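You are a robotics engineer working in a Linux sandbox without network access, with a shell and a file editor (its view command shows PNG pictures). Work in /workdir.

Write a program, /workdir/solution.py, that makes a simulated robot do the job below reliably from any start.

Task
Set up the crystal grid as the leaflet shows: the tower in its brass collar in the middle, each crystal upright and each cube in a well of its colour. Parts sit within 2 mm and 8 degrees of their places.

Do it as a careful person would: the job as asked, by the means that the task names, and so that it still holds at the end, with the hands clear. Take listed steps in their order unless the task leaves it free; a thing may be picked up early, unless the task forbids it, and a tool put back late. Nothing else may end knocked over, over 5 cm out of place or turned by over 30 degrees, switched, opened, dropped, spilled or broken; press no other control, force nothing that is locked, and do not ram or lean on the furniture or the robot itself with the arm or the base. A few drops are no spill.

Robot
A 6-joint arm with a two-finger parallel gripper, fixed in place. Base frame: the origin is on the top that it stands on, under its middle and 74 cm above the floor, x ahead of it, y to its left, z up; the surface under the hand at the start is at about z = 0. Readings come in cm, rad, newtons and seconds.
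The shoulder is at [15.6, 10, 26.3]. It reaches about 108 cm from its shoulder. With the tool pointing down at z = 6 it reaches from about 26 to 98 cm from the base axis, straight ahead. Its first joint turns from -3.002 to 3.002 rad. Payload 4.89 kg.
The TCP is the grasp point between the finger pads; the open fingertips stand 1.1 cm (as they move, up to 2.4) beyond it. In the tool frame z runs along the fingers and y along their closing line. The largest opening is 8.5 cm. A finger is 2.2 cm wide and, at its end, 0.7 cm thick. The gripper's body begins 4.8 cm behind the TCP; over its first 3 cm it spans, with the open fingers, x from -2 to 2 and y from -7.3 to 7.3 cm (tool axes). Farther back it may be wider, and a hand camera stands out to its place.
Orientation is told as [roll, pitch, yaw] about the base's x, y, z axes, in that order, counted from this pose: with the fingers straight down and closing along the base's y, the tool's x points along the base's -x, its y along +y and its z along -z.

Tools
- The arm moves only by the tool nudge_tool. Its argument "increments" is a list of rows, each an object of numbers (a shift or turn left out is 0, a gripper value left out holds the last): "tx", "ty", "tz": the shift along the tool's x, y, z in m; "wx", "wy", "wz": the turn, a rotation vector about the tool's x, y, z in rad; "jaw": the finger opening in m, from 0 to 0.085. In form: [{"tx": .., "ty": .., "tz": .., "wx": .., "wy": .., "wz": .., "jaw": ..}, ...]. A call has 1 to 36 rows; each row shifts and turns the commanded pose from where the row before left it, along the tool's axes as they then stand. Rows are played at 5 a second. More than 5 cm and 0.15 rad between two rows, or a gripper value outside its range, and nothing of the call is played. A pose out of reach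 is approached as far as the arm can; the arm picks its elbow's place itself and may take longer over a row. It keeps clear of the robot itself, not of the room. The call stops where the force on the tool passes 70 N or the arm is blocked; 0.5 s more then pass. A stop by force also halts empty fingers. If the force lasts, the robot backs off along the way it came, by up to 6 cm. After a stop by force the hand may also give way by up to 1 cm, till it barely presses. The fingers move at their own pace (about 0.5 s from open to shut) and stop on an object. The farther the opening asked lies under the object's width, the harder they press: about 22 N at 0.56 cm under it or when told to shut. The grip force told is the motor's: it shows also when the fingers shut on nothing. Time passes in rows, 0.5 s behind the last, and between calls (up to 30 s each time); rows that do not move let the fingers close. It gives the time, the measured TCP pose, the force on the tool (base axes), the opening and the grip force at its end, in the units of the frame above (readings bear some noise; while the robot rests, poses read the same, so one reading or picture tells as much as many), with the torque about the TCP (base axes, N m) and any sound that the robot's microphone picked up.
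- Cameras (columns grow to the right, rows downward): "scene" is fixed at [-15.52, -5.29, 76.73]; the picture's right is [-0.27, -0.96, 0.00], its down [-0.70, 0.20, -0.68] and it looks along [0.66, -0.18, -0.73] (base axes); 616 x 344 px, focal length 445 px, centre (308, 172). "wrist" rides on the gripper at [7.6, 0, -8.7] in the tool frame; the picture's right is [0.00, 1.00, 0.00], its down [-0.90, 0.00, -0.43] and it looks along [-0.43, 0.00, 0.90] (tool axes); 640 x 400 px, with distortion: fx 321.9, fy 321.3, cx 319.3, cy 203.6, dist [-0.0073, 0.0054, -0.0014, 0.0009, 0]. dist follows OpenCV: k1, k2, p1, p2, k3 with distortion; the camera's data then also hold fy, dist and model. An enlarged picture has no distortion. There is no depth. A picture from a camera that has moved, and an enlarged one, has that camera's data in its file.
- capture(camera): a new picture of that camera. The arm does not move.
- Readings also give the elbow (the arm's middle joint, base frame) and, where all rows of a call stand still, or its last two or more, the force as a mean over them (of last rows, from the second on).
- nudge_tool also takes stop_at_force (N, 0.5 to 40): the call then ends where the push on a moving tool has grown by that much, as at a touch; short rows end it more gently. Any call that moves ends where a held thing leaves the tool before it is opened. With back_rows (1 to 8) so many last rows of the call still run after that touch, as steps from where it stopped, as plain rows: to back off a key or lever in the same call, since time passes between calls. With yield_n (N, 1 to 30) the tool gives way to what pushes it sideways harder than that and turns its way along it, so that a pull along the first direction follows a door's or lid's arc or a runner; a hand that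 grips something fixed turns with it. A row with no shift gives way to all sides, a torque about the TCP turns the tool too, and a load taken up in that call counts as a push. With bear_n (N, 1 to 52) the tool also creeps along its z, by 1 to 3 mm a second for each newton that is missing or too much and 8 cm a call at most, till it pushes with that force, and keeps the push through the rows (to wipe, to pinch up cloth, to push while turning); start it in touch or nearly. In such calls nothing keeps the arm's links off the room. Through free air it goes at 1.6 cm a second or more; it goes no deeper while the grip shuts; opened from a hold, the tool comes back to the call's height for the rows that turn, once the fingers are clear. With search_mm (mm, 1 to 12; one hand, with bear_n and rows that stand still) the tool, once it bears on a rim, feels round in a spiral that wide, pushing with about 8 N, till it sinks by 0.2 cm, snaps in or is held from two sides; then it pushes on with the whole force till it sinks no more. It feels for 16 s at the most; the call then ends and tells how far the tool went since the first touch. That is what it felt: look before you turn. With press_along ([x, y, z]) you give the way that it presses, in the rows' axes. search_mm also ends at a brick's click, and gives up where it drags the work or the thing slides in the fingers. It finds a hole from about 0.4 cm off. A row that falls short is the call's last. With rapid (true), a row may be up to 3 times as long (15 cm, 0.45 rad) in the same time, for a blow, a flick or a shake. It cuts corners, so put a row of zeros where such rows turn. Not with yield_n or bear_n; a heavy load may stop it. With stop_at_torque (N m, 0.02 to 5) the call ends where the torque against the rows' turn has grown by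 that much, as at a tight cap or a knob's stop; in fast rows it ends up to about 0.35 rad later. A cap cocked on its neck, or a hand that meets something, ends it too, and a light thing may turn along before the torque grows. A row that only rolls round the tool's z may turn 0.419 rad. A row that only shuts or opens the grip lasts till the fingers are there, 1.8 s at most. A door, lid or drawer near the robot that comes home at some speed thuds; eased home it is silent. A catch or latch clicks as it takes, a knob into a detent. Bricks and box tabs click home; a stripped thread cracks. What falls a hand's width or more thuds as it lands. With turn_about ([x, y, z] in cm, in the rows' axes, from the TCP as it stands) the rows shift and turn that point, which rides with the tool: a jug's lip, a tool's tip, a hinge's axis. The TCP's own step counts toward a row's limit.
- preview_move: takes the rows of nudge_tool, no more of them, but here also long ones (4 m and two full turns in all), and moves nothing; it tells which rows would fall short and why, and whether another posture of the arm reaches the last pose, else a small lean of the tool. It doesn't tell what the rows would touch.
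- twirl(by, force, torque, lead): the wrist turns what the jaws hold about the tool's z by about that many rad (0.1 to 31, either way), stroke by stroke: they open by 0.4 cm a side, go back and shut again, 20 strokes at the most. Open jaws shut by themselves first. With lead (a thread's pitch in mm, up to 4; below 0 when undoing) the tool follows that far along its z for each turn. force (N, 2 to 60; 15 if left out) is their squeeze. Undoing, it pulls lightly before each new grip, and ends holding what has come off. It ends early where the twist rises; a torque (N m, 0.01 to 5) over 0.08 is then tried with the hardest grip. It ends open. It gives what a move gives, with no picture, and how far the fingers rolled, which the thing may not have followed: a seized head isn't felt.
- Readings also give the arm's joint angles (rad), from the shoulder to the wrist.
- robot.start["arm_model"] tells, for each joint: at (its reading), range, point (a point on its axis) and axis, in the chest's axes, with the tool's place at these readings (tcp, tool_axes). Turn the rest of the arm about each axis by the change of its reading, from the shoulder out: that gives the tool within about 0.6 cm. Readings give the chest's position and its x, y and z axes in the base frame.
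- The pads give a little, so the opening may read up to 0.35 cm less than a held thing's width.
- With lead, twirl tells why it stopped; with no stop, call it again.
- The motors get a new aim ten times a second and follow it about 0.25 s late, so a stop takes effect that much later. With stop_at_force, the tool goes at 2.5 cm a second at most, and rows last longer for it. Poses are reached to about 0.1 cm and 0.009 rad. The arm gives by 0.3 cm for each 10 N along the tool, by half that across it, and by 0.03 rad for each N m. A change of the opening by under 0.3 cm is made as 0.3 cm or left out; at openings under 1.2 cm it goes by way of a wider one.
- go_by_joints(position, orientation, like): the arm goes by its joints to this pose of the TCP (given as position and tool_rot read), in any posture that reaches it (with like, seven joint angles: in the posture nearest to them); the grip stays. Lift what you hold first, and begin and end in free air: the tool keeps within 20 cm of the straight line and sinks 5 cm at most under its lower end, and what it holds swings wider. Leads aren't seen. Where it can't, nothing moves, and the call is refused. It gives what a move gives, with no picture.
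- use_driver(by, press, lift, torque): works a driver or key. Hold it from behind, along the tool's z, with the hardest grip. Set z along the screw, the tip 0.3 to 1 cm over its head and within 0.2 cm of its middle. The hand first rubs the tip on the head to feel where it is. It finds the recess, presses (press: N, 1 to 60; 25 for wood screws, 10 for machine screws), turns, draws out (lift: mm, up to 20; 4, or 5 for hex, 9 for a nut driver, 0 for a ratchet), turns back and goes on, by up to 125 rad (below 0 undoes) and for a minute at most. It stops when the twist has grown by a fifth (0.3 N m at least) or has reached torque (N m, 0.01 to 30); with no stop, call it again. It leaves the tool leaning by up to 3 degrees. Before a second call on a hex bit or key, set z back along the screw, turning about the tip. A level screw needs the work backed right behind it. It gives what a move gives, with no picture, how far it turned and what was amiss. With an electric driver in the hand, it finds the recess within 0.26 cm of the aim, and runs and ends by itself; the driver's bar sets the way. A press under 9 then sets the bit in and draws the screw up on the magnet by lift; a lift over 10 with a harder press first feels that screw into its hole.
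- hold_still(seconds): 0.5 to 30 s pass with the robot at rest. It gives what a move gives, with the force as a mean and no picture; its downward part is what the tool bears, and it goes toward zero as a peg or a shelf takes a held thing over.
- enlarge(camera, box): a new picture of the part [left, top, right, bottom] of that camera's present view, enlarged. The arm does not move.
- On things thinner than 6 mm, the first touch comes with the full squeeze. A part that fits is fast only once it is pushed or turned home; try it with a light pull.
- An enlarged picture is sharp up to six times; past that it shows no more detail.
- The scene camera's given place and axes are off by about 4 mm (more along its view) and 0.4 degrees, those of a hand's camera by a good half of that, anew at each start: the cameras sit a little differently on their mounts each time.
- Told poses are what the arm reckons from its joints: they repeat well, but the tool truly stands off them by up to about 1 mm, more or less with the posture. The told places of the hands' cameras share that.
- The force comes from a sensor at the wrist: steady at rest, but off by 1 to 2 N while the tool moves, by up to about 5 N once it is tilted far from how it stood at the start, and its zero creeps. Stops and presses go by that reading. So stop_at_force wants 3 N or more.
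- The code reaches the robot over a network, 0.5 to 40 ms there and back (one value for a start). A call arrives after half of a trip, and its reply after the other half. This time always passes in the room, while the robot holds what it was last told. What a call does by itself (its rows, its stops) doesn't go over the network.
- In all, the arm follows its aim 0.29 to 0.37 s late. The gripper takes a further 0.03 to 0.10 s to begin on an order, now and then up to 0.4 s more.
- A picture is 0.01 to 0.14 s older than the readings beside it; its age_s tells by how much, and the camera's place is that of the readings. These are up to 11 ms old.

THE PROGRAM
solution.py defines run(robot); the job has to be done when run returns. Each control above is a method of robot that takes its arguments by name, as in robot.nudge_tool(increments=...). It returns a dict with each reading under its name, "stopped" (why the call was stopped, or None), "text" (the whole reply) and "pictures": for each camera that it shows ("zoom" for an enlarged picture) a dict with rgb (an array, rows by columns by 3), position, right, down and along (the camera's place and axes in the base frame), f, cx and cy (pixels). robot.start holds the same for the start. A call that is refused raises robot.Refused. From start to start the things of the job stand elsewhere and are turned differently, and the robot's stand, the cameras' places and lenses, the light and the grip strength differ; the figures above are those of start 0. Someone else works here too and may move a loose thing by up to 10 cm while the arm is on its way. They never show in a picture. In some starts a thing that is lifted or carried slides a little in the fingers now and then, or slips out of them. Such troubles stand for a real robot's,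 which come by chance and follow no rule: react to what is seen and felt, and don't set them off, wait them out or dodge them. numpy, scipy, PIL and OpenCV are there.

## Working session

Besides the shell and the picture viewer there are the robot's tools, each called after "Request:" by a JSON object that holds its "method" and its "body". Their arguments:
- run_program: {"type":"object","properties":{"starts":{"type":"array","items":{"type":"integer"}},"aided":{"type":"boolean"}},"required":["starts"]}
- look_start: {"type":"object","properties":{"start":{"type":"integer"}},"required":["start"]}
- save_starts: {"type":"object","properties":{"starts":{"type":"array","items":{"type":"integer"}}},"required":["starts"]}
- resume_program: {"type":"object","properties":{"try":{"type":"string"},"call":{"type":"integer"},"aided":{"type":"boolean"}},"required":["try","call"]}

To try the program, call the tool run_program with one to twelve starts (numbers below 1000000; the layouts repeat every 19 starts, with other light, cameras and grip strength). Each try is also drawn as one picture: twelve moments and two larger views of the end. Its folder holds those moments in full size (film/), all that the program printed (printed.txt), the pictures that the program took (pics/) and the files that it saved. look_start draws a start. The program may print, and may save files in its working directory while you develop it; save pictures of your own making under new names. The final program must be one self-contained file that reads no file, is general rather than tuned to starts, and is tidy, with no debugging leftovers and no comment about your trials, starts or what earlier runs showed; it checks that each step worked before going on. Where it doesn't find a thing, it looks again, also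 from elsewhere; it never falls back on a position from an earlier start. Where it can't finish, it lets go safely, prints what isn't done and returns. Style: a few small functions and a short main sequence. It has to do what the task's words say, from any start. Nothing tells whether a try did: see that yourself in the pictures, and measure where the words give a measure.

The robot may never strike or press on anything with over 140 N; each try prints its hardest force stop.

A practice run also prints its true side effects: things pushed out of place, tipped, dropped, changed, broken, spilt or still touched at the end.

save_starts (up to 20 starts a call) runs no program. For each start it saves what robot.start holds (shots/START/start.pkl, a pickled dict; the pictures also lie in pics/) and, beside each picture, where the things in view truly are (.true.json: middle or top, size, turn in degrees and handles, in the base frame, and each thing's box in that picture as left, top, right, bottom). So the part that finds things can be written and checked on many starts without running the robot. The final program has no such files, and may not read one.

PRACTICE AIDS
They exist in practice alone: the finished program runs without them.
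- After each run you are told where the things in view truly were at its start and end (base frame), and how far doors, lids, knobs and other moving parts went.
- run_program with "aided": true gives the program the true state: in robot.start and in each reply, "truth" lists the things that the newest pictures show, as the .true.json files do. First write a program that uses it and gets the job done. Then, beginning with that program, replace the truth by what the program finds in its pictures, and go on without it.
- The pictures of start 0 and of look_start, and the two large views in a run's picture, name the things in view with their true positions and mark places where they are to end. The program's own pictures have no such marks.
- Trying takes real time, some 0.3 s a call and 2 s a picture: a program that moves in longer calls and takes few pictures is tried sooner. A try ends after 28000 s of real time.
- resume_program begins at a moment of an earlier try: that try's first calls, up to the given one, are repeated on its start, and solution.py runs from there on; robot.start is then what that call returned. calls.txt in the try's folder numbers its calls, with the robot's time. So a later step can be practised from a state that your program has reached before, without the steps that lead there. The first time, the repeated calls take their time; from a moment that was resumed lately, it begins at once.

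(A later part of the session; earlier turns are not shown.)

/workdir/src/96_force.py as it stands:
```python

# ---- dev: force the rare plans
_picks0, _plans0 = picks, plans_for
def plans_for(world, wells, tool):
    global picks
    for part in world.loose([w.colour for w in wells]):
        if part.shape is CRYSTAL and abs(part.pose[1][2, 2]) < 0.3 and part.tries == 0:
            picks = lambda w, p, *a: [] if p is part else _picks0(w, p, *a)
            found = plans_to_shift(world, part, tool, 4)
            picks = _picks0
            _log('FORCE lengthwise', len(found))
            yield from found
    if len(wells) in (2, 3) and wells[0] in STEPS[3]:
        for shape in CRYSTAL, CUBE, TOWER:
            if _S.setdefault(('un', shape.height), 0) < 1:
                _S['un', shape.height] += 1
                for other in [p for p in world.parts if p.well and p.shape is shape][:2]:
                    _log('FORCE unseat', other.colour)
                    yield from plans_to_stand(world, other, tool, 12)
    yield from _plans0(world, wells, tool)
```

```bash
cd /workdir && ls && cat build.sh && sh build.sh && wc -l core.py && sed -n 1,420p core.py
```

```text
6
base_dev.py
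build.sh
calib.pkl
collect1.py
core.py
cubes.pkl
dv.py
e1.py
ed.py
good_022.py
meas1.py
mont.py
odd.pkl
ov_stand.py
pics
poses.pkl
rp.py
runs
seat.pkl
shots
sm.py
solution.py
src
src_bak1
src_bak2
start0
t_ch.py
t_ch2.py
t_ch3.py
t_col.py
t_col2.py
t_cs.py
t_cs2.py
t_det.py
t_dims.py
t_drop.py
t_drop2.py
t_end.py
t_fill.py
t_fit.py
t_flip.py
t_hand.py
t_hand2.py
t_ins.py
t_jam.py
t_len.py
t_mount.py
t_odd.py
t_odd2.py
t_one.py
t_plan.py
t_plate.py
t_prof.py
t_ring.py
t_room.py
t_seat.py
tab.py
tr.sh
tv.py
v1.py
v2.py
v3.py
view
cat src/[1-8]*.py > core.py; cat core.py src/90_dev.py > solution.py
[ "$1" = stress ] && cat src/95_stress.py >> solution.py
[ "$1" = force ] && cat src/96_force.py >> solution.py
true
1656 core.py
"""Sets up the crystal grid: collar and tower, then the crystals, then the cubes.

Lengths are in cm. A pose is a pair (position, rotation matrix).
"""
import copy
import functools
import itertools

import cv2
import numpy as np
from scipy.optimize import least_squares
from scipy.spatial import cKDTree
from scipy.spatial.transform import Rotation

X, Y, Z = np.eye(3)
DEG = np.pi / 180


def turn(vector):
    return Rotation.from_rotvec(vector).as_matrix()


def angle_between(a, b):
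    return Rotation.from_matrix(a.T @ b).magnitude()


def nearest_turn(rotation, ways, wanted):
    """Of a rotation followed by each of these ways, the one that is nearest to the wanted one."""
    return max((rotation @ way for way in ways), key=lambda found: np.sum(found * wanted))


def unit(v):
    return v / (np.linalg.norm(v, axis=-1, keepdims=True) + 1e-9)


def heading(angle):
    return np.array([np.cos(angle), np.sin(angle), 0.0])


def compose(a, b):
    return a[0] + a[1] @ b[0], a[1] @ b[1]


def inverse(pose):
    return -pose[1].T @ pose[0], pose[1].T


def to_world(pose, points):
    return pose[0] + points @ pose[1].T


def to_local(pose, points):
    return (points - pose[0]) @ pose[1]


# ---------------------------------------------------------------- the kit

def polygon(sides, apothem, z):
    """Corners of a regular polygon that has a flat facing +x."""
    angles = (np.arange(sides) - 0.5) * 2 * np.pi / sides
    return np.array([heading(a) * apothem / np.cos(np.pi / sides) + z * Z for a in angles])


def prism_edges(sides, profile, rounded=False, inward=False):
    """Edges (start, end, face normal, face normal, is sharp) of a profile [(apothem, z), ...] swept round z."""
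    rings = [polygon(sides, *level) for level in profile]
    sign = -1 if inward else 1
    slopes = [(0, -1), *[(sign * (b[1] - a[1]), sign * (a[0] - b[0])) for a, b in zip(profile, profile[1:])], (0, 1)]
    normal = [[unit(heading(k * 2 * np.pi / sides) * out + Z * up) for k in range(sides)] for out, up in slopes]
    edges = []
    for i, k in itertools.product(range(len(rings)), range(sides)):
        edges.append((rings[i][k], rings[i][(k + 1) % sides], normal[i][k], normal[i + 1][k], True))
        if i:
            edges.append((rings[i - 1][k], rings[i][k], normal[i][k], normal[i][k - 1], not rounded))
    return edges


class Outline:
    """Points spread along a thing's edges, to be matched with a picture."""

    def __init__(self, edges, spacing):
        rows = []
        for a, b, left, right, sharp in edges:
            length = np.linalg.norm(b - a)
            count = round(length / spacing + 0.2)
            rows += [(a + (b - a) * (i + 0.5) / count, unit(b - a), left, right, sharp, length / count)
                     for i in range(count)]
        self.points, self.along, self.left, self.right, self.sharp, self.length = map(np.array, zip(*rows))


class Shape:
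    """A turned or faceted solid. Its frame lies in the middle of its height, z up, with a flat facing +x."""

    def __init__(self, sides, profile, hole=None):
        self.height = profile[-1][1]
        self.width = 2 * max(apothem for apothem, _ in profile)
        self.profile = [(apothem, z - self.height / 2) for apothem, z in profile]
        self.sides, self.round = (6 if hole else sides), bool(hole)
        edges = prism_edges(sides, self.profile, rounded=self.round)
        if hole:
            edges += prism_edges(6, [(apothem, z - self.height / 2) for apothem, z in hole], inward=True)
        self.outline = Outline(edges, spacing=self.width / 8)
        self.corners = np.vstack([polygon(sides, *level) for level in self.profile])
        self.radius = np.linalg.norm(self.corners, axis=1).max()
        self.half = np.array([self.width, self.width, self.height]) / 2
        apothems, heights = np.transpose(self.profile)
        levels = np.linspace(heights[0], heights[-1], round(self.height / 0.55) + 1)
        rims = [polygon(min(sides, 12), np.interp(z, heights, apothems), z) for z in levels]
        self.spins = [turn(Z * k * 2 * np.pi / self.sides) for k in range(self.sides)]
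        self.skin = np.vstack(rims + [(rim + np.roll(rim, 1, 0)) / 2 for rim in rims] + [levels[[0, -1], None] * Z])


COLLAR = Shape(32, [(2.41, 0), (2.49, 0.08), (2.49, 1.55), (2.44, 1.6)], hole=[(1.64, 0), (1.64, 1.48), (1.76, 1.6)])
TOWER = Shape(6, [(1.45, 0), (1.6, 0.16), (1.6, 6.26), (0.11, 8.4)])
CRYSTAL = Shape(6, [(0.9, 0), (1.0, 0.1), (1.0, 3.6), (0.07, 4.9)])
CUBE = Shape(4, [(0.98, 0), (1.1, 0.12), (1.1, 2.08), (0.98, 2.2)])
CUBE_TURNS = list(Rotation.create_group('O').as_matrix())
CUBE_COLOURS = ('red', 'orange', 'yellow', 'green', 'teal', 'blue')
SHAPES = {'brass': COLLAR, 'white': TOWER, 'purple': CRYSTAL, 'pink': CRYSTAL, **dict.fromkeys(CUBE_COLOURS, CUBE)}

# The plate's frame lies in the middle of its top, with +y toward the leaflet. ROOM is the free space over the table.
ROOM = np.array([-60.0, -120.0]), np.array([62.0, 34.5])
PLATE_TOP, PLATE_RADIUS, BOARD_TOP, BOARD_HALF = 2.7, 12.4, 0.9, np.array([36.0, 13.0])


class Well:
    def __init__(self, colour, radius, bearing, depth, ring=None):
        self.colour, self.depth, self.ring = colour, depth, ring
        self.pose = heading(bearing) * radius, turn(Z * bearing)


WELLS = [Well('brass', 0, 0, 0.6, (32, 2.68, 3.153)), Well('white', 0, 0, 0.6)]
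WELLS += [Well(('purple', 'pink')[k % 2], 6.0, k * 60 * DEG, 0.9, (6, 1.175, 1.64)) for k in range(6)]
WELLS += [Well(colour, 9.9, (30 + k * 60) * DEG, 0.7, (4, 1.277, 1.743)) for k, colour in enumerate(CUBE_COLOURS)]
STEPS = WELLS[:1], WELLS[1:2], WELLS[2:8], WELLS[8:]
STOCK = {colour: sum(well.colour == colour for well in WELLS) for colour in SHAPES}
RINGED = [well for well in WELLS if well.ring]


def ring(well, share):
    """Corners of a line in a well's coloured ring: share 0 is its inner border, 1 its outer."""
    sides, inner, outer = well.ring
    return to_world(well.pose, polygon(sides, inner + share * (outer - inner), 0))


RINGS = Outline([(a, b, Z, Z, True) for well in RINGED for share in (0, 1)
                 for a, b in zip(ring(well, share), np.roll(ring(well, share), 1, axis=0))], spacing=0.5)


# ---------------------------------------------------------------- the robot's build

DOWN = np.diag([-1.0, 1.0, -1.0])
SHOULDER = np.array([6.0, 0.0, 26.3])
CAMERA, CAMERA_AXIS = np.array([7.6, 0.0, -8.7]), unit(np.array([-0.43, 0.0, 0.9]))


def box(x, y, z, frame=(np.zeros(3), np.eye(3))):
    """A box (pose, half sizes) from its extents in a frame."""
    low, high = np.sort([x, y, z], axis=1).T
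    return (to_world(frame, (low + high) / 2), frame[1]), (high - low) / 2


def gap_to_boxes(boxes, points):
    """How far each point stays from the nearest box; below zero inside one."""
    gap = np.full(points.shape[:-1], np.inf)
    for pose, half in boxes:
        outside = np.abs(to_local(pose, points)) - half
        gap = np.minimum(gap, np.linalg.norm(np.maximum(outside, 0), axis=-1) + np.minimum(outside.max(-1), 0))
    return gap


STAND = [box((-11, 15), (-22, 13), (6.5, 10)), box((-9, 0), (-19.5, -10.5), (10, 120)),
         box((-3, 15), (-9, 9), (10, 34)), box((-13, 13), (-13, 13), (0, 6.5))]


def fingertip(opening):
    """How far the fingertips stand beyond the TCP."""
    return -3.3 + np.sqrt(5.7 ** 2 - (opening / 2 - 0.6) ** 2)


def hand_boxes(opening, tool=(np.zeros(3), np.eye(3))):
    """The fingers, then the gripper's body and the camera."""
    inner, tip = opening / 2, fingertip(opening)
    finger = [(1.1, 0.7, tip - 3.75, tip), (0.9, 1.35, tip - 3.75, tip - 0.65), (1.4, 1.6, tip - 5, tip - 3.5),
              (1.8, 3.2, tip - 6.2, tip - 4.1), (1.8, 4.3, -7, -4.8)]
    boxes = [box((-x, x), (side * inner, side * (inner + y)), z, tool) for x, y, *z in finger for side in (1, -1)]
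    return boxes + [box((-2, 2), (-6, 6), (-9.2, -4.8), tool), box((-3.8, 3.8), (-3.8, 3.8), (-18, -8.3), tool),
                    box((-5.4, -3), (-2, 2), (-12, -7.6), tool), box((3.7, 9.7), (-1.3, 1.3), (-12, -8), tool)]


@functools.lru_cache(64)
def hand_points(opening):
    """Points on the corners and edges of the hand, in the tool frame."""
    spots = np.array([s for s in itertools.product((-1, 0, 1), repeat=3) if np.count_nonzero(s) > 1])
    return np.vstack([pose[0] + spots * half for pose, half in hand_boxes(opening)])


def are_tips(points):
    return points[:, 2] > points[:, 2].max() - 2


class Posture:
    """The arm, elbow up, for a tool pose."""

    def __init__(self, tool):
        wrist = tool[0] - 24.2 * tool[1][:, 2]
        x, y, _ = wrist - SHOULDER
        self.pan = np.arctan2(y, x) - np.arcsin(min(13.4 / np.hypot(x, y), 1))
        ahead, side = heading(self.pan), heading(self.pan + np.pi / 2)
        link = unit(np.cross(tool[1][:, 2], side))
        self.roll = np.arctan2(link @ tool[1][:, 1], -link @ tool[1][:, 0])
        joint = wrist - 10 * link
        out, up = (joint - SHOULDER) @ ahead, joint[2] - SHOULDER[2]
        self.span = np.hypot(out, up)
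        lift = np.arctan2(up, out) + np.arccos(np.clip((self.span ** 2 + 42.5 ** 2 - 39.2 ** 2) / (85 * self.span), -1, 1))
        elbow = SHOULDER + 42.5 * (np.cos(lift) * ahead + np.sin(lift) * Z)
        forearm_end = joint - 13.4 * side
        self.joints = np.array([wrist, joint, forearm_end, (2 * forearm_end + elbow) / 3])

    def possible(self, spare=0.0):
        return 16 + spare < self.span < 81 - spare and -1.82 < self.pan < 1.6 and abs(self.roll) < 2.9 - 0.05 * spare


# ---------------------------------------------------------------- pictures

class View:
    """A picture and its camera. mount is the camera's own error: a shift and a turn in its axes."""

    def __init__(self, picture, mount=np.zeros(6)):
        self.rgb = np.asarray(picture['rgb'], np.float32)
        self.f, self.centre = picture['f'], np.array([picture['cx'], picture['cy']])
        self.size = np.array(self.rgb.shape[1::-1])
        axes = Rotation.from_matrix(np.column_stack([picture[k] for k in ('right', 'down', 'along')])).as_matrix()
        self.told = np.array(picture['position'], float), axes
        self.blurred = {}
        self.set_mount(mount)

    def set_mount(self, mount):
        self.eye, self.axes = compose(self.told, (mount[:3], turn(mount[3:])))

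    def project(self, points):
        local = (points - self.eye) @ self.axes
        return self.centre + self.f * local[..., :2] / np.maximum(local[..., 2:], 1e-3)

    def shows(self, points, margin=3):
        pixels = self.project(points)
        return np.all((pixels > margin) & (pixels < self.size - margin), axis=-1)

    def at_height(self, pixels, z):
        """Where the rays through these pixels come down to height z."""
        flat = (pixels - self.centre) / self.f
        rays = flat @ self.axes[:, :2].T + self.axes[:, 2]
        return self.eye + rays * (z - self.eye[2]) / np.minimum(rays[..., 2:], -1e-3)

    def scale(self, point):
        """Pixels to the cm at this point."""
        return self.f / max((point - self.eye) @ self.axes[:, 2], 1.0)

    def colours(self, points, blur=0.7):
        """The picture's colours at these points, smoothed by about blur pixels."""
        level = max(round(2 * np.log2(blur)), -1)
        if level not in self.blurred:
            self.blurred[level] = cv2.GaussianBlur(self.rgb, (0, 0), 2 ** (level / 2))
        pixels = self.project(points).astype(np.float32).reshape(-1, 2)
        sheet = np.resize(pixels, (len(pixels) // 1000 + 1, 1000, 2))
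        found = cv2.remap(self.blurred[level], sheet, None, cv2.INTER_LINEAR, borderMode=cv2.BORDER_REPLICATE)
        return found.reshape(-1, 3)[:len(pixels)].reshape(points.shape)


def tint(rgb):
    """A colour without its brightness: its redness and blueness over its green, on a log scale."""
    logs = np.log(np.asarray(rgb, np.float32) + 6)
    return logs[..., ::2] - logs[..., 1:2]


def behind(boxes, eye, points):
    """Which points a box (pose, half sizes) hides from the eye."""
    hidden = np.zeros(points.shape[:-1], bool)
    for pose, half in boxes:
        start = to_local(pose, eye)
        way = to_local(pose, points) - start + 1e-9
        first, second = (-half - start) / way, (half - start) / way
        enter, leave = np.minimum(first, second).max(-1), np.maximum(first, second).min(-1)
        hidden |= (enter < leave) & (enter > 0) & (enter < 1)
    return hidden


def contrast(change, brightness):
    """The size of a change of colour against the brightness there; a change of hue counts extra."""
    change = change / (brightness + 15)
    grey = change.mean(-1, keepdims=True)
    return np.sqrt(grey[..., 0] ** 2 + 2 * np.sum((change - grey) ** 2, -1))


class Drawing:
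    """An outline as a view would show it, in each of several poses."""

    def __init__(self, outline, view, places, turns, boxes=()):
        back = turns.transpose(0, 2, 1)
        self.view, self.points = view, places[:, None] + outline.points @ back
        sight = unit(view.eye - self.points)
        facing = [np.sum((normals @ back) * sight, -1) > 0.02 for normals in (outline.left, outline.right)]
        across = np.cross(outline.along @ back, sight)
        self.rim = facing[0] != facing[1]
        self.seen = (self.rim | facing[0] & outline.sharp) & view.shows(self.points)
        self.seen &= ~behind(boxes, view.eye, self.points)
        self.length = outline.length * np.linalg.norm(across, axis=-1) * self.seen
        self.across = unit(across)

    def match(self, reach):
        """Looks across the outline for the nearest clear edge within reach (cm); sets offset and strength."""
        self.offset, self.strength = np.zeros((2,) + self.seen.shape)
        if not self.seen.any():
            return self
        step, steps = reach / 4, np.arange(-5, 6)
        line = self.points[self.seen][:, None] + self.across[self.seen][:, None] * (steps * step)[:, None]
        colours = self.view.colours(line, 0.6 * step * self.view.scale(self.points[0, 0]))
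        slope = contrast(colours[:, 2:] - colours[:, :-2], colours.mean((1, 2), keepdims=True))
        low, top, high = slope[:, :-2], slope[:, 1:-1], slope[:, 2:]
        peak = (top >= low) & (top > high)
        merit = peak * top / (top + 0.1) * np.exp(-(steps[2:-2] / 4) ** 2)
        best = np.arange(len(line)), merit.argmax(1)
        low, top, high = low[best], top[best], high[best]
        fraction = np.clip((high - low) / (2 * np.maximum(2 * top - low - high, 1e-6)), -0.5, 0.5)
        self.offset[self.seen] = (best[1] - 3 + fraction) * step
        self.strength[self.seen] = peak[best] * top ** 2 / (top ** 2 + 0.04 ** 2)
        return self

    def support(self, tolerance):
        """From 0 to 1 for each point: how clearly the picture has an edge just there."""
        return self.strength * np.exp(-0.5 * (self.offset / tolerance) ** 2)


def fit_outline(outline, view, places, turns, reaches, slack=(5, 5, 5, 2, 2, 2), axes=np.eye(3), boxes=()):
    """Slides poses till the outline lies on the pictures' edges.

    slack is how far each may be off to begin with, in shift and turn along the given axes."""
    frame = np.kron(np.eye(2), axes)
    prior = frame @ np.diag(1 / np.square(slack)) @ frame.T
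    first_places, first_turns = places, turns
    for reach in reaches:
        moved = np.hstack([places - first_places,
                           Rotation.from_matrix(turns @ first_turns.transpose(0, 2, 1)).as_rotvec()])
        drawing = Drawing(outline, view, places, turns, boxes).match(reach)
        weight = drawing.support(0.6 * reach) * drawing.length * (0.5 + 0.5 * drawing.rim) / (0.5 * reach) ** 2
        effect = np.concatenate([drawing.across, np.cross(drawing.points - places[:, None], drawing.across)], -1)
        weighted = (effect * weight[..., None]).transpose(0, 2, 1)
        normal = weighted @ effect + prior + np.eye(6) * 0.02 / reach ** 2
        step = np.linalg.solve(normal, weighted @ drawing.offset[..., None] - (moved @ prior)[..., None])[..., 0]
        places, turns = places + step[:, :3], turn(step[:, 3:]) @ turns
    return places, turns


# ---------------------------------------------------------------- the plate

TINTS = {'brass': (0.27, -0.75), 'white': (0.12, -0.16), 'purple': (0.65, 0.8), 'pink': (0.54, 0.08),
         'red': (1.25, -0.23), 'orange': (0.7, -1.18), 'yellow': (0.21, -1.38), 'green': (-0.68, -0.67),
         'teal': (-0.82, -0.1), 'blue': (-0.28, 0.65)}


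def search_plate(view, middle, span, cell=0.4):
    """The level pose near middle where the picture best shows the coloured rings, and how well (0 to 1)."""
    steps = np.arange(-span, span, cell)
    grid = np.stack(np.broadcast_arrays(middle[0] + steps, middle[1] + steps[:, None], PLATE_TOP), -1)
    tints = tint(view.colours(grid))
    shown = view.shows(grid)
    likeness = {}
    for colour in {well.colour for well in RINGED[1:]}:
        ideal = np.array(TINTS[colour], np.float32)
        cast = tints - np.float32([0.1, -0.1])
        alike = (unit(cast) @ unit(ideal - np.float32([0.1, -0.1])) > 0.9) & (np.linalg.norm(cast, axis=-1) > 0.25)
        alike = (alike & shown).astype(np.float32)
        near, far = (cv2.blur(alike, (round(size / cell) | 1,) * 2) for size in (4, 9))
        likeness[colour] = np.clip(near - far, 0, 0.15) / 0.15
    pad, best = round(PLATE_RADIUS / cell), (-1, None)
    likeness = {colour: np.pad(image, pad) for colour, image in likeness.items()}
    for yaw in np.arange(0, 360, 4) * DEG:
        total = 0
        for well in RINGED[1:]:
            i, j = pad + np.round((turn(Z * yaw) @ well.pose[0])[1::-1] / cell).astype(int)
            total = total + likeness[well.colour][i:i + len(steps), j:j + len(steps)]
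        total = cv2.GaussianBlur(total, (0, 0), 1.5)
        spot = np.unravel_index(total.argmax(), total.shape)
        if total[spot] > best[0]:
            best = total[spot], (grid[spot], turn(Z * yaw))
    return best[1], best[0] / len(RINGED[1:])


def fit_plate(view, pose, boxes=(), reaches=(0.3, 0.2, 0.15, 0.1), slack=(1, 1, 0.3, 0.004, 0.004, 0.1)):
    """The plate's pose by the borders of its rings, and the share of them that the picture bears out."""
    places, turns = fit_outline(RINGS, view, pose[0][None], pose[1][None], reaches, slack, boxes=boxes)
    match = Drawing(RINGS, view, places, turns, boxes).match(0.15)
    return (places[0], turns[0]), np.sum(match.support(0.05) * match.length) / (match.length.sum() + 5)


def lock_on_plate(view, rough, boxes=()):
    """Like fit_plate, from a pose that may be off by a cm or so."""
    starts = [(rough[0] + (dx, dy, 0), turn(Z * yaw) @ rough[1]) for dx, dy, yaw in
              itertools.product((0, -0.6, 0.6), (0, -0.6, 0.6), (0, -0.06, 0.06))]
    places, turns = fit_outline(RINGS, view, *map(np.array, zip(*starts)), (0.5, 0.4, 0.3, 0.2),
                                (1, 1, 0.1, 0.004, 0.004, 0.1), boxes=boxes)
    match = Drawing(RINGS, view, places, turns, boxes).match(0.2)
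    best = np.sum(match.support(0.08) * match.length, 1).argmax()
    return fit_plate(view, (places[best], turns[best]), boxes)


def calibrate(views, poses):
    """The hand camera's mounting error and the plate's pose, from the plate as fitted in several views."""
    matches = [Drawing(RINGS, view, pose[0][None], pose[1][None]).match(0.12) for view, pose in zip(views, poses)]
    found = []
    for view, match in zip(views, matches):
        good = match.support(0.05)[0] > 0.5
        targets = match.points[0] + match.across[0] * match.offset[0][:, None]
        found.append((RINGS.points[good], to_local((view.eye, view.axes), targets[good]), match.across[0][good] @ view.axes))

    def plate(x):
        return np.array([x[0], x[1], PLATE_TOP]), turn(Z * x[2]) @ turn(Z * yaw_of(poses[0][1]))

    def misfit(x):
        errors = [0.05 * x[3:6] / 0.25, 0.05 * x[6:] / 0.004]
```

```bash
cd /workdir && sed -n 420,850p core.py
```

```text
        errors = [0.05 * x[3:6] / 0.25, 0.05 * x[6:] / 0.004]
        for view, (points, targets, across) in zip(views, found):
            view.set_mount(x[3:])
            local = to_local((view.eye, view.axes), to_world(plate(x), points))
            errors.append(np.sum((local - targets * local[:, 2:] / targets[:, 2:]) * across, 1))
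        return np.concatenate(errors)

    x = least_squares(misfit, np.r_[poses[0][0][:2], np.zeros(7)], loss='soft_l1', f_scale=0.05).x
    misfit(x)
    return x[3:], plate(x)


def yaw_of(rotation):
    return np.arctan2(rotation[1, 0], rotation[0, 0])


# ---------------------------------------------------------------- the parts

class Ground:
    """The table, the board on it and the plate on that."""

    def __init__(self, plate):
        self.board = self.plate = plate
        foot = compose(plate, (np.array([0, 14.1, -PLATE_TOP]), turn(X * -0.505)))
        self.fixtures = STAND + [box((-21.3, 21.3), (0, 16), (0, 30.6), foot)]

    def height(self, points, margin=0.0):
        """The height of the ground under these points, with board and plate grown by margin."""
        on_board = np.all(np.abs(to_local(self.board, points)[..., :2]) < BOARD_HALF + margin, -1)
        on_plate = np.linalg.norm((points - self.plate[0])[..., :2], axis=-1) < PLATE_RADIUS + margin
        return np.maximum(on_board * BOARD_TOP, on_plate * PLATE_TOP)

    def slab(self):
        """A box that hides what is sunk in the wells."""
        return box((-13, 13), (-13, 13), (-3, -0.03), self.plate)

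    def gap_to_walls(self, points):
        local = to_local(self.board, points)[..., :2]
        return min(np.min(local - ROOM[0]), np.min(ROOM[1] - local))

    def settle(self, shape, eye, places, turns):
        """Slides a part along the line of sight till it rests on the ground."""
        for _ in range(3):
            points = places[:, None] + shape.outline.points @ turns.transpose(0, 2, 1)
            gap = np.min(points[..., 2] - self.height(points, -0.25), 1)
            places = places + (places - eye) * (gap / np.maximum(eye[2] - places[:, 2], 1))[:, None]
        return places


def flats(shape):
    """The outward normals of the faces that a part can rest on."""
    sides = [] if shape.round else [heading(k * 2 * np.pi / shape.sides) for k in range(shape.sides)]
    return np.array([-Z] + [Z] * (shape.height < 3) + sides)


def levelled(shape, turns):
    """Each turn made level on its lowest face, and by how much it leant."""
    normals = flats(shape) @ turns.transpose(0, 2, 1)
    lowest = normals[np.arange(len(turns)), normals[..., 2].argmin(1)]
    lean = np.arccos(np.clip(-lowest[:, 2], -1, 1))
    return turn(unit(np.cross(lowest, -Z)) * lean[:, None]) @ turns, lean


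def likely_turns(shape):
    """Ways in which a part may lie about, close enough together for a fit to find the rest."""
    def spun(ways, step, whole=360):
        return [turn(Z * yaw) @ way for yaw in np.arange(0, whole, step) * DEG for way in ways]

    upright = spun([np.eye(3)], 6, 360 / shape.sides)
    if shape is CUBE:
        return upright + spun([turn(X * 0.3), turn(X * 0.55), turn(X * 0.75), turn((X + Y) * 0.3), turn((X + Y) * 0.55)], 12)
    if shape is COLLAR:
        return upright + spun([turn(X * lean) @ way for lean in (0.27, 1.57) for way in upright[::3]], 30)
    lying = turn(Y * np.pi / 2)
    return upright + spun([lying], 6) + spun([turn(Y * 1.3), turn(Y * 1.8), lying @ turn(Z * np.pi / 6)], 12)


def edge_maps(view, shrink):
    """The shrunk picture's edges, sorted by the direction across them into eight maps."""
    small = cv2.GaussianBlur(cv2.resize(view.rgb, None, fx=shrink, fy=shrink, interpolation=cv2.INTER_AREA), (0, 0), 0.6)
    dy, dx = np.gradient(small, axis=(0, 1))
    brightness = small.mean(-1, keepdims=True)
    slopes = np.array([contrast(dx * np.cos(a) + dy * np.sin(a), brightness) for a in np.arange(8) * np.pi / 8], np.float32)
    clear = np.maximum(slopes - 2 * np.roll(slopes, 4, axis=0), 0)
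    clear = [np.maximum(image - 0.7 * cv2.blur(image, (9, 9)), 0) for image in clear]
    return np.array([cv2.GaussianBlur(cv2.dilate(image / (image + 0.025), np.ones((2, 2))), (0, 0), 0.6) for image in clear])


def edge_weights(drawing):
    """What a point adds to the evidence for a pose when it lies on an edge, and what it costs anyway."""
    return drawing.length * np.where(drawing.rim, 1, 0.7), drawing.length * np.where(drawing.rim, 0.45, 0.18)


def search_part(shape, view, places, turns, span, boxes=()):
    """Shifts each pose across the picture, by up to span, to where it best matches the edges. Best first."""
    shrink = 12 / view.scale(places[0])
    reach = round(12 * span)
    maps = np.pad(edge_maps(view, shrink), ((0, 0), (reach, reach + 1), (reach, reach + 1)))
    windows = np.lib.stride_tricks.sliding_window_view(maps, (2 * reach + 1,) * 2, axis=(1, 2))
    drawing = Drawing(shape.outline, view, places, turns, boxes)
    pixels = view.project(drawing.points)
    normal = view.project(drawing.points + 0.1 * drawing.across) - pixels
    bins = np.round(np.arctan2(normal[..., 1], normal[..., 0]) * 8 / np.pi).astype(int) % 8
    cells = np.round((pixels + 0.5) * shrink).astype(int)
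    gain, cost = edge_weights(drawing)
    scores, shifted = [], []
    for i, seen in enumerate(drawing.seen):
        total = np.tensordot(gain[i, seen].astype(np.float32), windows[bins[i, seen], cells[i, seen, 1], cells[i, seen, 0]], 1)
        spot = np.unravel_index(total.argmax(), total.shape)
        scores.append(total[spot] - 0.6 * cost[i].sum())
        shifted.append(view.at_height(view.project(places[i]) + (np.array(spot[::-1]) - reach) / shrink, places[i, 2]))
    order = np.argsort(scores)[::-1]
    return np.array(shifted)[order], turns[order]


def rate(shape, view, places, turns, boxes=()):
    """For each pose: the evidence for it (cm of edge), and the share of its rim that the picture bears out."""
    drawing = Drawing(shape.outline, view, places, turns, boxes).match(0.12)
    support, rim = drawing.support(0.04), drawing.length * drawing.rim
    gain, cost = edge_weights(drawing)
    return np.sum(gain * support - cost, 1), np.sum(rim * support, 1) / (rim.sum(1) + 0.5)


FINE = (0.25, 0.2, 0.15, 0.12, 0.1, 0.08)


def fit_loose_part(shape, view, pixel, ground, boxes=()):
    """The pose of a part that rests on the ground near this pixel, with its evidence and its borne-out share."""
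    turns = np.array(likely_turns(shape))
    places = ground.settle(shape, view.eye, np.tile(view.at_height(pixel, 2.0), (len(turns), 1)), turns)
    places, turns = search_part(shape, view, places, turns, 0.6 + 0.4 * shape.radius, boxes)
    level = levelled(shape, turns)[1] < 0.01
    keep = np.r_[np.flatnonzero(level)[:5], np.flatnonzero(~level)[:6]]
    places, turns = ground.settle(shape, view.eye, places[keep], turns[keep]), turns[keep]
    free = fit_outline(shape.outline, view, places, turns, (0.3,) + FINE, (1, 1, 0.5, 0.3, 0.3, 0.3), boxes=boxes)
    places, turns = np.concatenate([places, free[0]]), levelled(shape, np.concatenate([turns, free[1]]))[0]
    if shape is CUBE:
        ways = np.array([np.eye(3), turn(X * np.pi / 2), turn(Y * np.pi / 2)])
        best = np.argsort(-rate(shape, view, *free, boxes)[0])[:3]
        free = np.repeat(free[0][best], 3, 0), (free[1][best][:, None] @ ways).reshape(-1, 3, 3)
        best = np.r_[:2, best + len(keep)]
        places, turns = np.repeat(places[best], 3, 0), (turns[best][:, None] @ ways).reshape(-1, 3, 3)
    fits = []
    for (places, turns), tilt, doubt in ((places, turns), 0.005, 0), (free, 0.3, 2.5):
        places = ground.settle(shape, view.eye, places, turns)
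        sunk = 0.8 if ground.height(places[0]) == PLATE_TOP else 0.1
        places, turns = fit_outline(shape.outline, view, places, turns, FINE, (1, 1, sunk, tilt, tilt, 0.3), boxes=boxes)
        evidence, share = rate(shape, view, places, turns, boxes)
        fits += zip(evidence - doubt, share, zip(places, turns))
    evidence, share, pose = max(fits, key=lambda fit: fit[0])
    return pose, evidence, share


def refit(shape, view, starts, slack, axes=np.eye(3), boxes=()):
    """Fits a part from each of these poses. Gives the places, the turns, and what rate says of them."""
    places, turns = fit_outline(shape.outline, view, *map(np.array, zip(*starts)), FINE, slack, axes, boxes)
    return places, turns, *rate(shape, view, places, turns, boxes)


def fit_in_well(well, seat, view, boxes):
    """The best fit (pose, evidence, share) of a part that sits on this seat, and of one that sticks on its way there."""
    shape, (place, rotation) = SHAPES[well.colour], seat
    mouth = place - Z * (shape.height / 2 - well.depth)
    home = [(place + 0.09 * shift, turn(Z * yaw) @ rotation) for shift in (0 * X, X, -X, Y, -Y) for yaw in (0, -0.06, 0.06)]
    astray = [(place + Z * up, rotation) for up in (0.6, 0.9)]
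    for lean, way in itertools.product((0.2, 0.29, 0.38), np.arange(0, 360, 15) * DEG):
        tilt, inside = turn(heading(way) * lean), (well.depth - shape.width / 2 * np.sin(lean)) / np.cos(lean)
        astray.append((mouth + tilt[:, 2] * (shape.height / 2 - inside), tilt @ rotation))
    fits = []
    for starts, slack in (home, (0.06, 0.06, 0.03, 0.01, 0.01, 0.05)), (astray, (0.12, 0.12, 0.05, 0.05, 0.05, 0.1)):
        places, turns, evidence, share = refit(shape, view, starts, slack, boxes=boxes)
        if starts is astray:
            evidence *= (places[:, 2] > place[2] + 0.4) | (turns[:, 2] @ rotation[2] < np.cos(0.13))
        best = evidence.argmax()
        fits.append(((places[best], turns[best]), evidence[best], share[best]))
    return fits


def gap_to_segment(points, a, b):
    share = np.clip((points - a) @ (b - a) / ((b - a) @ (b - a)), 0, 1)
    return np.linalg.norm(points - a - share[..., None] * (b - a), axis=-1)


NEUTRAL, BOARD_TINT, TABLE_TINT = np.array([(0.02, -0.03), (0.27, -0.38), (0.42, -0.56)])
COLOURS = list(TINTS)


def shades(colour):
    """The tints that a glossy part of this colour takes as it mirrors more or less of the lamp and the wood."""
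    def light(of):
        rgb = np.exp([of[0], 0, of[1]]) ** 2.2
        return rgb / rgb.max()

    amounts = np.r_[0, np.geomspace(0.004, 4, 30)]
    own = [light(np.array(TINTS[colour]) * depth) for depth in (0.9, 1, 1.1, 1.25, 1.45)]
    mirrored = [light(NEUTRAL), light(BOARD_TINT), light(TABLE_TINT), light((NEUTRAL + BOARD_TINT) / 2)]
    logs = np.log([a + amount * b for a in own for b in mirrored for amount in amounts]) / 2.2
    return cKDTree(logs[:, ::2] - logs[:, 1:2])


SHADES = {colour: shades(colour) for colour in COLOURS}


def name_tints(tints):
    """For each tint the number of its colour."""
    gaps = [SHADES[colour].query(tints)[0] + 0.02 * np.linalg.norm(tints - TINTS[colour], axis=-1) for colour in COLOURS]
    return np.where(gap_to_segment(tints, NEUTRAL, TABLE_TINT) < 0.1, COLOURS.index('white'), np.argmin(gaps, axis=0))


def colour_of(shape, view, pose, cast):
    """Which of its shape's colours a fitted part has; None if that is not plain."""
    if shape is COLLAR:
        return 'brass'
    corners = shape.corners * 0.93
    spots = np.vstack([(corners[:, None] * k + corners * (1 - k)).reshape(-1, 3) for k in (0.7, 0.9)])
    rgb = view.colours(to_world(pose, spots), 1.0)
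    tints = tint(rgb[rgb.max(1) < 235]) - cast
    if len(tints) < 20:
        return None
    if shape is TOWER:
        return 'white' if np.median(gap_to_segment(tints, NEUTRAL, 0.8 * BOARD_TINT)) < 0.08 else None
    vivid = gap_to_segment(tints, NEUTRAL, TABLE_TINT)
    telling = tints[vivid > max(0.5 * np.percentile(vivid, 90), 0.08)]
    if len(telling) < 8:
        return None
    gaps = sorted((np.mean(SHADES[colour].query(telling)[0]), colour) for colour in COLOURS if SHAPES[colour] is shape)
    best, second = gaps[0][0], gaps[1][0] if len(gaps) > 1 else 1
    return gaps[0][1] if best < 0.2 and second > max(1.5 * best + 0.02, 3 * best - 0.15) else None


def silhouette(view, points, grow=0.0):
    """A mask of the picture within the hull of these points, grown by so many cm."""
    mask = np.zeros(view.rgb.shape[:2], np.uint8)
    hull = cv2.convexHull(np.clip(view.project(points), -5000, 5000).round().astype(np.int32))
    cv2.fillConvexPoly(mask, hull, 1)
    if grow:
        cv2.polylines(mask, [hull], True, 1, min(round(2 * grow * view.scale(points[0])) + 1, 50))
    return mask > 0


def foreground(view, ground, boxes, cast):
    """Masks of where the work area is in plain sight, and of what there is neither wood nor print."""
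    coarse = np.stack(np.meshgrid(np.arange(2, view.size[0], 4), np.arange(2, view.size[1] + 2, 4)), -1)
    spots = view.at_height(coarse, 0.1)
    local = to_local(ground.board, spots)
    plain = (np.abs(local[..., 0]) < 60) & (np.abs(local[..., 1] + 7) < 39) & ~behind(boxes, view.eye, spots)
    plain &= np.linalg.norm(spots - view.eye, axis=-1) < 65

    def enlarged(mask):
        return cv2.resize(mask.astype(np.uint8), None, fx=4, fy=4, interpolation=cv2.INTER_NEAREST)[:view.size[1]] > 0

    plain = enlarged(cv2.erode(plain.astype(np.uint8), np.ones((3, 3))))
    rgb = cv2.GaussianBlur(view.rgb, (0, 0), 1.0)
    tints, bright = tint(rgb) - cast, rgb.max(-1)
    filled = np.where(plain, bright, np.median(bright[plain]) if plain.any() else 0)
    usual = cv2.medianBlur(filled.astype(np.uint8), 101).astype(np.float32)
    odd = (gap_to_segment(tints, 0.9 * BOARD_TINT, TABLE_TINT) > 0.13) & (bright > 25)
    vivid = gap_to_segment(tints, NEUTRAL, TABLE_TINT)
    odd &= (vivid > 0.16) | (bright > 0.75 * usual)
    odd |= bright > np.minimum(1.9 * usual, 248)
    disc = np.vstack([polygon(32, PLATE_RADIUS, z) for z in (0, BOARD_TOP - PLATE_TOP)])
    on_plate = silhouette(view, to_world(ground.plate, disc), 0.2)
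    if (on_plate & plain).any():
        odd &= ~on_plate | (vivid > 0.26) & (bright > 35) | (bright > 2 * np.median(bright[on_plate & plain]) + 20)
        for well in RINGED:
            outer, inner = (to_world(ground.plate, ring(well, share)) for share in (1.6, -0.6))
            odd &= ~silhouette(view, outer) | silhouette(view, inner)
    return plain, odd & plain, tints


def blobs(view, mask, tints):
    """(colour, pixel) of each patch of one colour in the mask that is big enough for a part, largest first."""
    mask = cv2.morphologyEx(mask.astype(np.uint8), cv2.MORPH_OPEN, np.ones((4, 4))) > 0
    names = np.full(mask.shape, -1)
    names[mask] = name_tints(tints[mask])
    found = []
    for number, colour in enumerate(COLOURS):
        patches = cv2.morphologyEx((names == number).astype(np.uint8), cv2.MORPH_CLOSE, np.ones((5, 5)))
        _, _, stats, middles = cv2.connectedComponentsWithStats(patches)
        for stat, middle in zip(stats[1:], middles[1:]):
            area = stat[4] / view.scale(view.at_height(middle, 2.0)) ** 2
            if 0.8 < area < 70:
                found.append((area, colour, middle))
    return [(colour, middle) for _, colour, middle in sorted(found, key=lambda blob: -blob[0])]


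# ---------------------------------------------------------------- what stands where

class Part:
    def __init__(self, colour, pose):
        self.colour, self.shape, self.pose = colour, SHAPES[colour], pose
        self.well = None
        self.tries = 0

    def box(self):
        return self.pose, self.shape.half

    def corners(self):
        return to_world(self.pose, self.shape.corners)


class World:
    def __init__(self, plate):
        self.ground = Ground(plate)
        self.parts, self.lost = [], []
        self.bumps = []

    def loose(self, colours=COLOURS):
        return [part for part in self.parts if part.well is None and part.colour in colours]

    def seated_in(self, well):
        return next((part for part in self.parts if part.well is well), None)

    def without(self, part):
        """The world as it would be with this part gone."""
        world = copy.copy(self)
        world.parts = [other for other in self.parts if other is not part]
        return world

    def missing(self):
        """The colours of which a part is not accounted for."""
        have = [part.colour for part in self.parts]
        return {colour for colour in COLOURS if have.count(colour) < STOCK[colour]}

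    def lose(self, parts):
        """Forgets where these parts are."""
        self.parts = [part for part in self.parts if part not in parts]
        self.lost = self.lost + list(parts)

    def put(self, part, pose, well=None):
        """Takes back a part that was in the hand."""
        part.pose, part.well = (self.seat(well)[0] if well else pose[0], pose[1]), well
        self.lost.remove(part)
        self.parts.append(part)

    def add(self, new, just_seen=()):
        """Takes in a part that was seen; it replaces a loose one in the same place, or one of its colour too many."""
        def distance(part):
            return np.linalg.norm(part.pose[0] - new.pose[0])

        seated = [part for part in self.parts if part.well]
        if any(distance(part) < 1.5 for part in seated) or [p.colour for p in seated].count(new.colour) == STOCK[new.colour]:
            return
        self.lose([part for part in self.loose() if distance(part) < 1.5])
        if new.colour not in self.missing():
            self.lose([min(self.loose([new.colour]), key=lambda part: (part in just_seen, distance(part)))])
        earlier = min((part for part in self.lost if part.colour == new.colour), key=distance, default=None)
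        new.pose = new.pose[0], self.attitude(new, earlier)
        if earlier:
            new.tries = earlier.tries
            self.lost.remove(earlier)
        self.parts.append(new)

    def attitude(self, part, earlier):
        """Of the turns in which a part looks as it does, the likeliest.

        A cube's two ends look alike: its top is where it was before, else up, else away from the board it fell off."""
        place, rotation = part.pose
        if part.shape is CUBE and earlier and earlier.tries and np.linalg.norm(place - earlier.pose[0]) < 0.8:
            return nearest_turn(rotation, CUBE_TURNS, earlier.pose[1])
        if part.shape is CUBE:
            local = to_local(self.ground.board, place)[:2]
            outward = self.ground.board[1][:, :2] @ (np.sign(local) * np.exp(np.abs(local) - BOARD_HALF))
            top = earlier.pose[1][:, 2] if earlier else Z
            if rotation[:, 2] @ (top if abs(rotation[:, 2] @ top) > 0.7 else 2 * Z + unit(outward)) < 0:
                rotation = rotation @ turn(X * np.pi)
        return nearest_turn(rotation, part.shape.spins, earlier.pose[1]) if earlier else rotation

    def seat(self, well):
        """The pose of a part that sits in this well."""
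        place, rotation = compose(self.ground.plate, well.pose)
        collar = self.seated_in(WELLS[0])
        if well.colour == 'white' and collar:
            place, rotation = np.r_[collar.pose[0][:2], place[2]], turn(Z * yaw_of(collar.pose[1]))
        return place + Z * (SHAPES[well.colour].height / 2 - well.depth), rotation

    def clearance(self, tools, opening, but=None, load=None):
        """The least room round the hand and wrist, and round a load (shape, pose in the hand), in these tool poses.

        Empty fingertips may come close to the ground."""
        places, turns = map(np.array, zip(*tools))
        own, boxes = hand_points(opening), hand_boxes(opening)
        if load:
            own, boxes = np.vstack([own, to_world(load[1], load[0].corners)]), boxes + [(load[1], load[0].half)]
        points = places[:, None] + own @ turns.transpose(0, 2, 1)
        above = points[..., 2] - self.ground.height(points, 0.2) - 0.12
        if not load:
            above[(above > 0) & are_tips(own)] += 1.2
        joints = np.array([Posture(tool).joints for tool in tools])
        gaps = [above.min(), gap_to_boxes(self.ground.fixtures, points).min() - 0.5, self.ground.gap_to_walls(points),
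                gap_to_boxes(self.ground.fixtures[:1] + self.ground.fixtures[3:], joints).min() - 7,
                joints[..., 2].min() - 9, self.ground.gap_to_walls(joints) - 7.5]
        others = [to_world(part.pose, part.shape.skin) for part in self.parts if part is not but]
        if others:
            local = ((np.vstack(others) - places[:, None]) @ turns).reshape(-1, 3)
            near = local[np.all(np.abs(local - (2, 0, -4)) < (10, 9.5, 15), axis=1)]
            gaps.append(gap_to_boxes(boxes, near).min(initial=2))
        return min(gaps)

    def is_free(self, well, but=None):
        """Whether no loose part lies in or over a well."""
        seat, shape = self.seat(well), SHAPES[well.colour]
        return all(gap_to_boxes([(seat, shape.half)], to_world(part.pose, part.shape.skin)).min() > 0.15
                   for part in self.loose() if part is not but)

    def bumped(self, tool):
        """Whether the hand has failed at a pose like this one."""
        return any(np.linalg.norm(tool[0] - bump[0]) < 4 and angle_between(tool[1], bump[1]) < 0.35 for bump in self.bumps)

    def on_plate(self, part):
        return self.ground.height(part.pose[0], 0.5) == PLATE_TOP


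def yaw_and_lean(rotation):
    """A tool's turn as a yaw and, before it, a lean (rotation vector) from pointing down."""
    quaternion = Rotation.from_matrix(rotation @ DOWN).as_quat()
    yaw = 2 * np.arctan2(quaternion[2], quaternion[3])
    return yaw, Rotation.from_matrix(turn(Z * -yaw) @ rotation @ DOWN).as_rotvec()


def way_over(start, goal, outermost, level, curved):
    """Tool poses up from start, across with the outermost points at level or higher, and down to goal."""
    (yaw, lean), (goal_yaw, goal_lean) = yaw_and_lean(start[1]), yaw_and_lean(goal[1])
    first, last = Posture(start), Posture(goal)
    wanted = (last.pan - last.roll) - (first.pan - first.roll)
    spin = wanted + (goal_yaw - yaw - wanted + np.pi) % (2 * np.pi) - np.pi
    shift = goal[0] - start[0]
    count = int(max(np.linalg.norm(shift) / 4.5, np.hypot(spin, np.linalg.norm(goal_lean - lean)) / 0.14)) + 1
    ends = [complex(*(pose[0] - SHOULDER)[:2]) for pose in (start, goal)]
    across = []
    for share in np.linspace(0, 1, count + 1):
```

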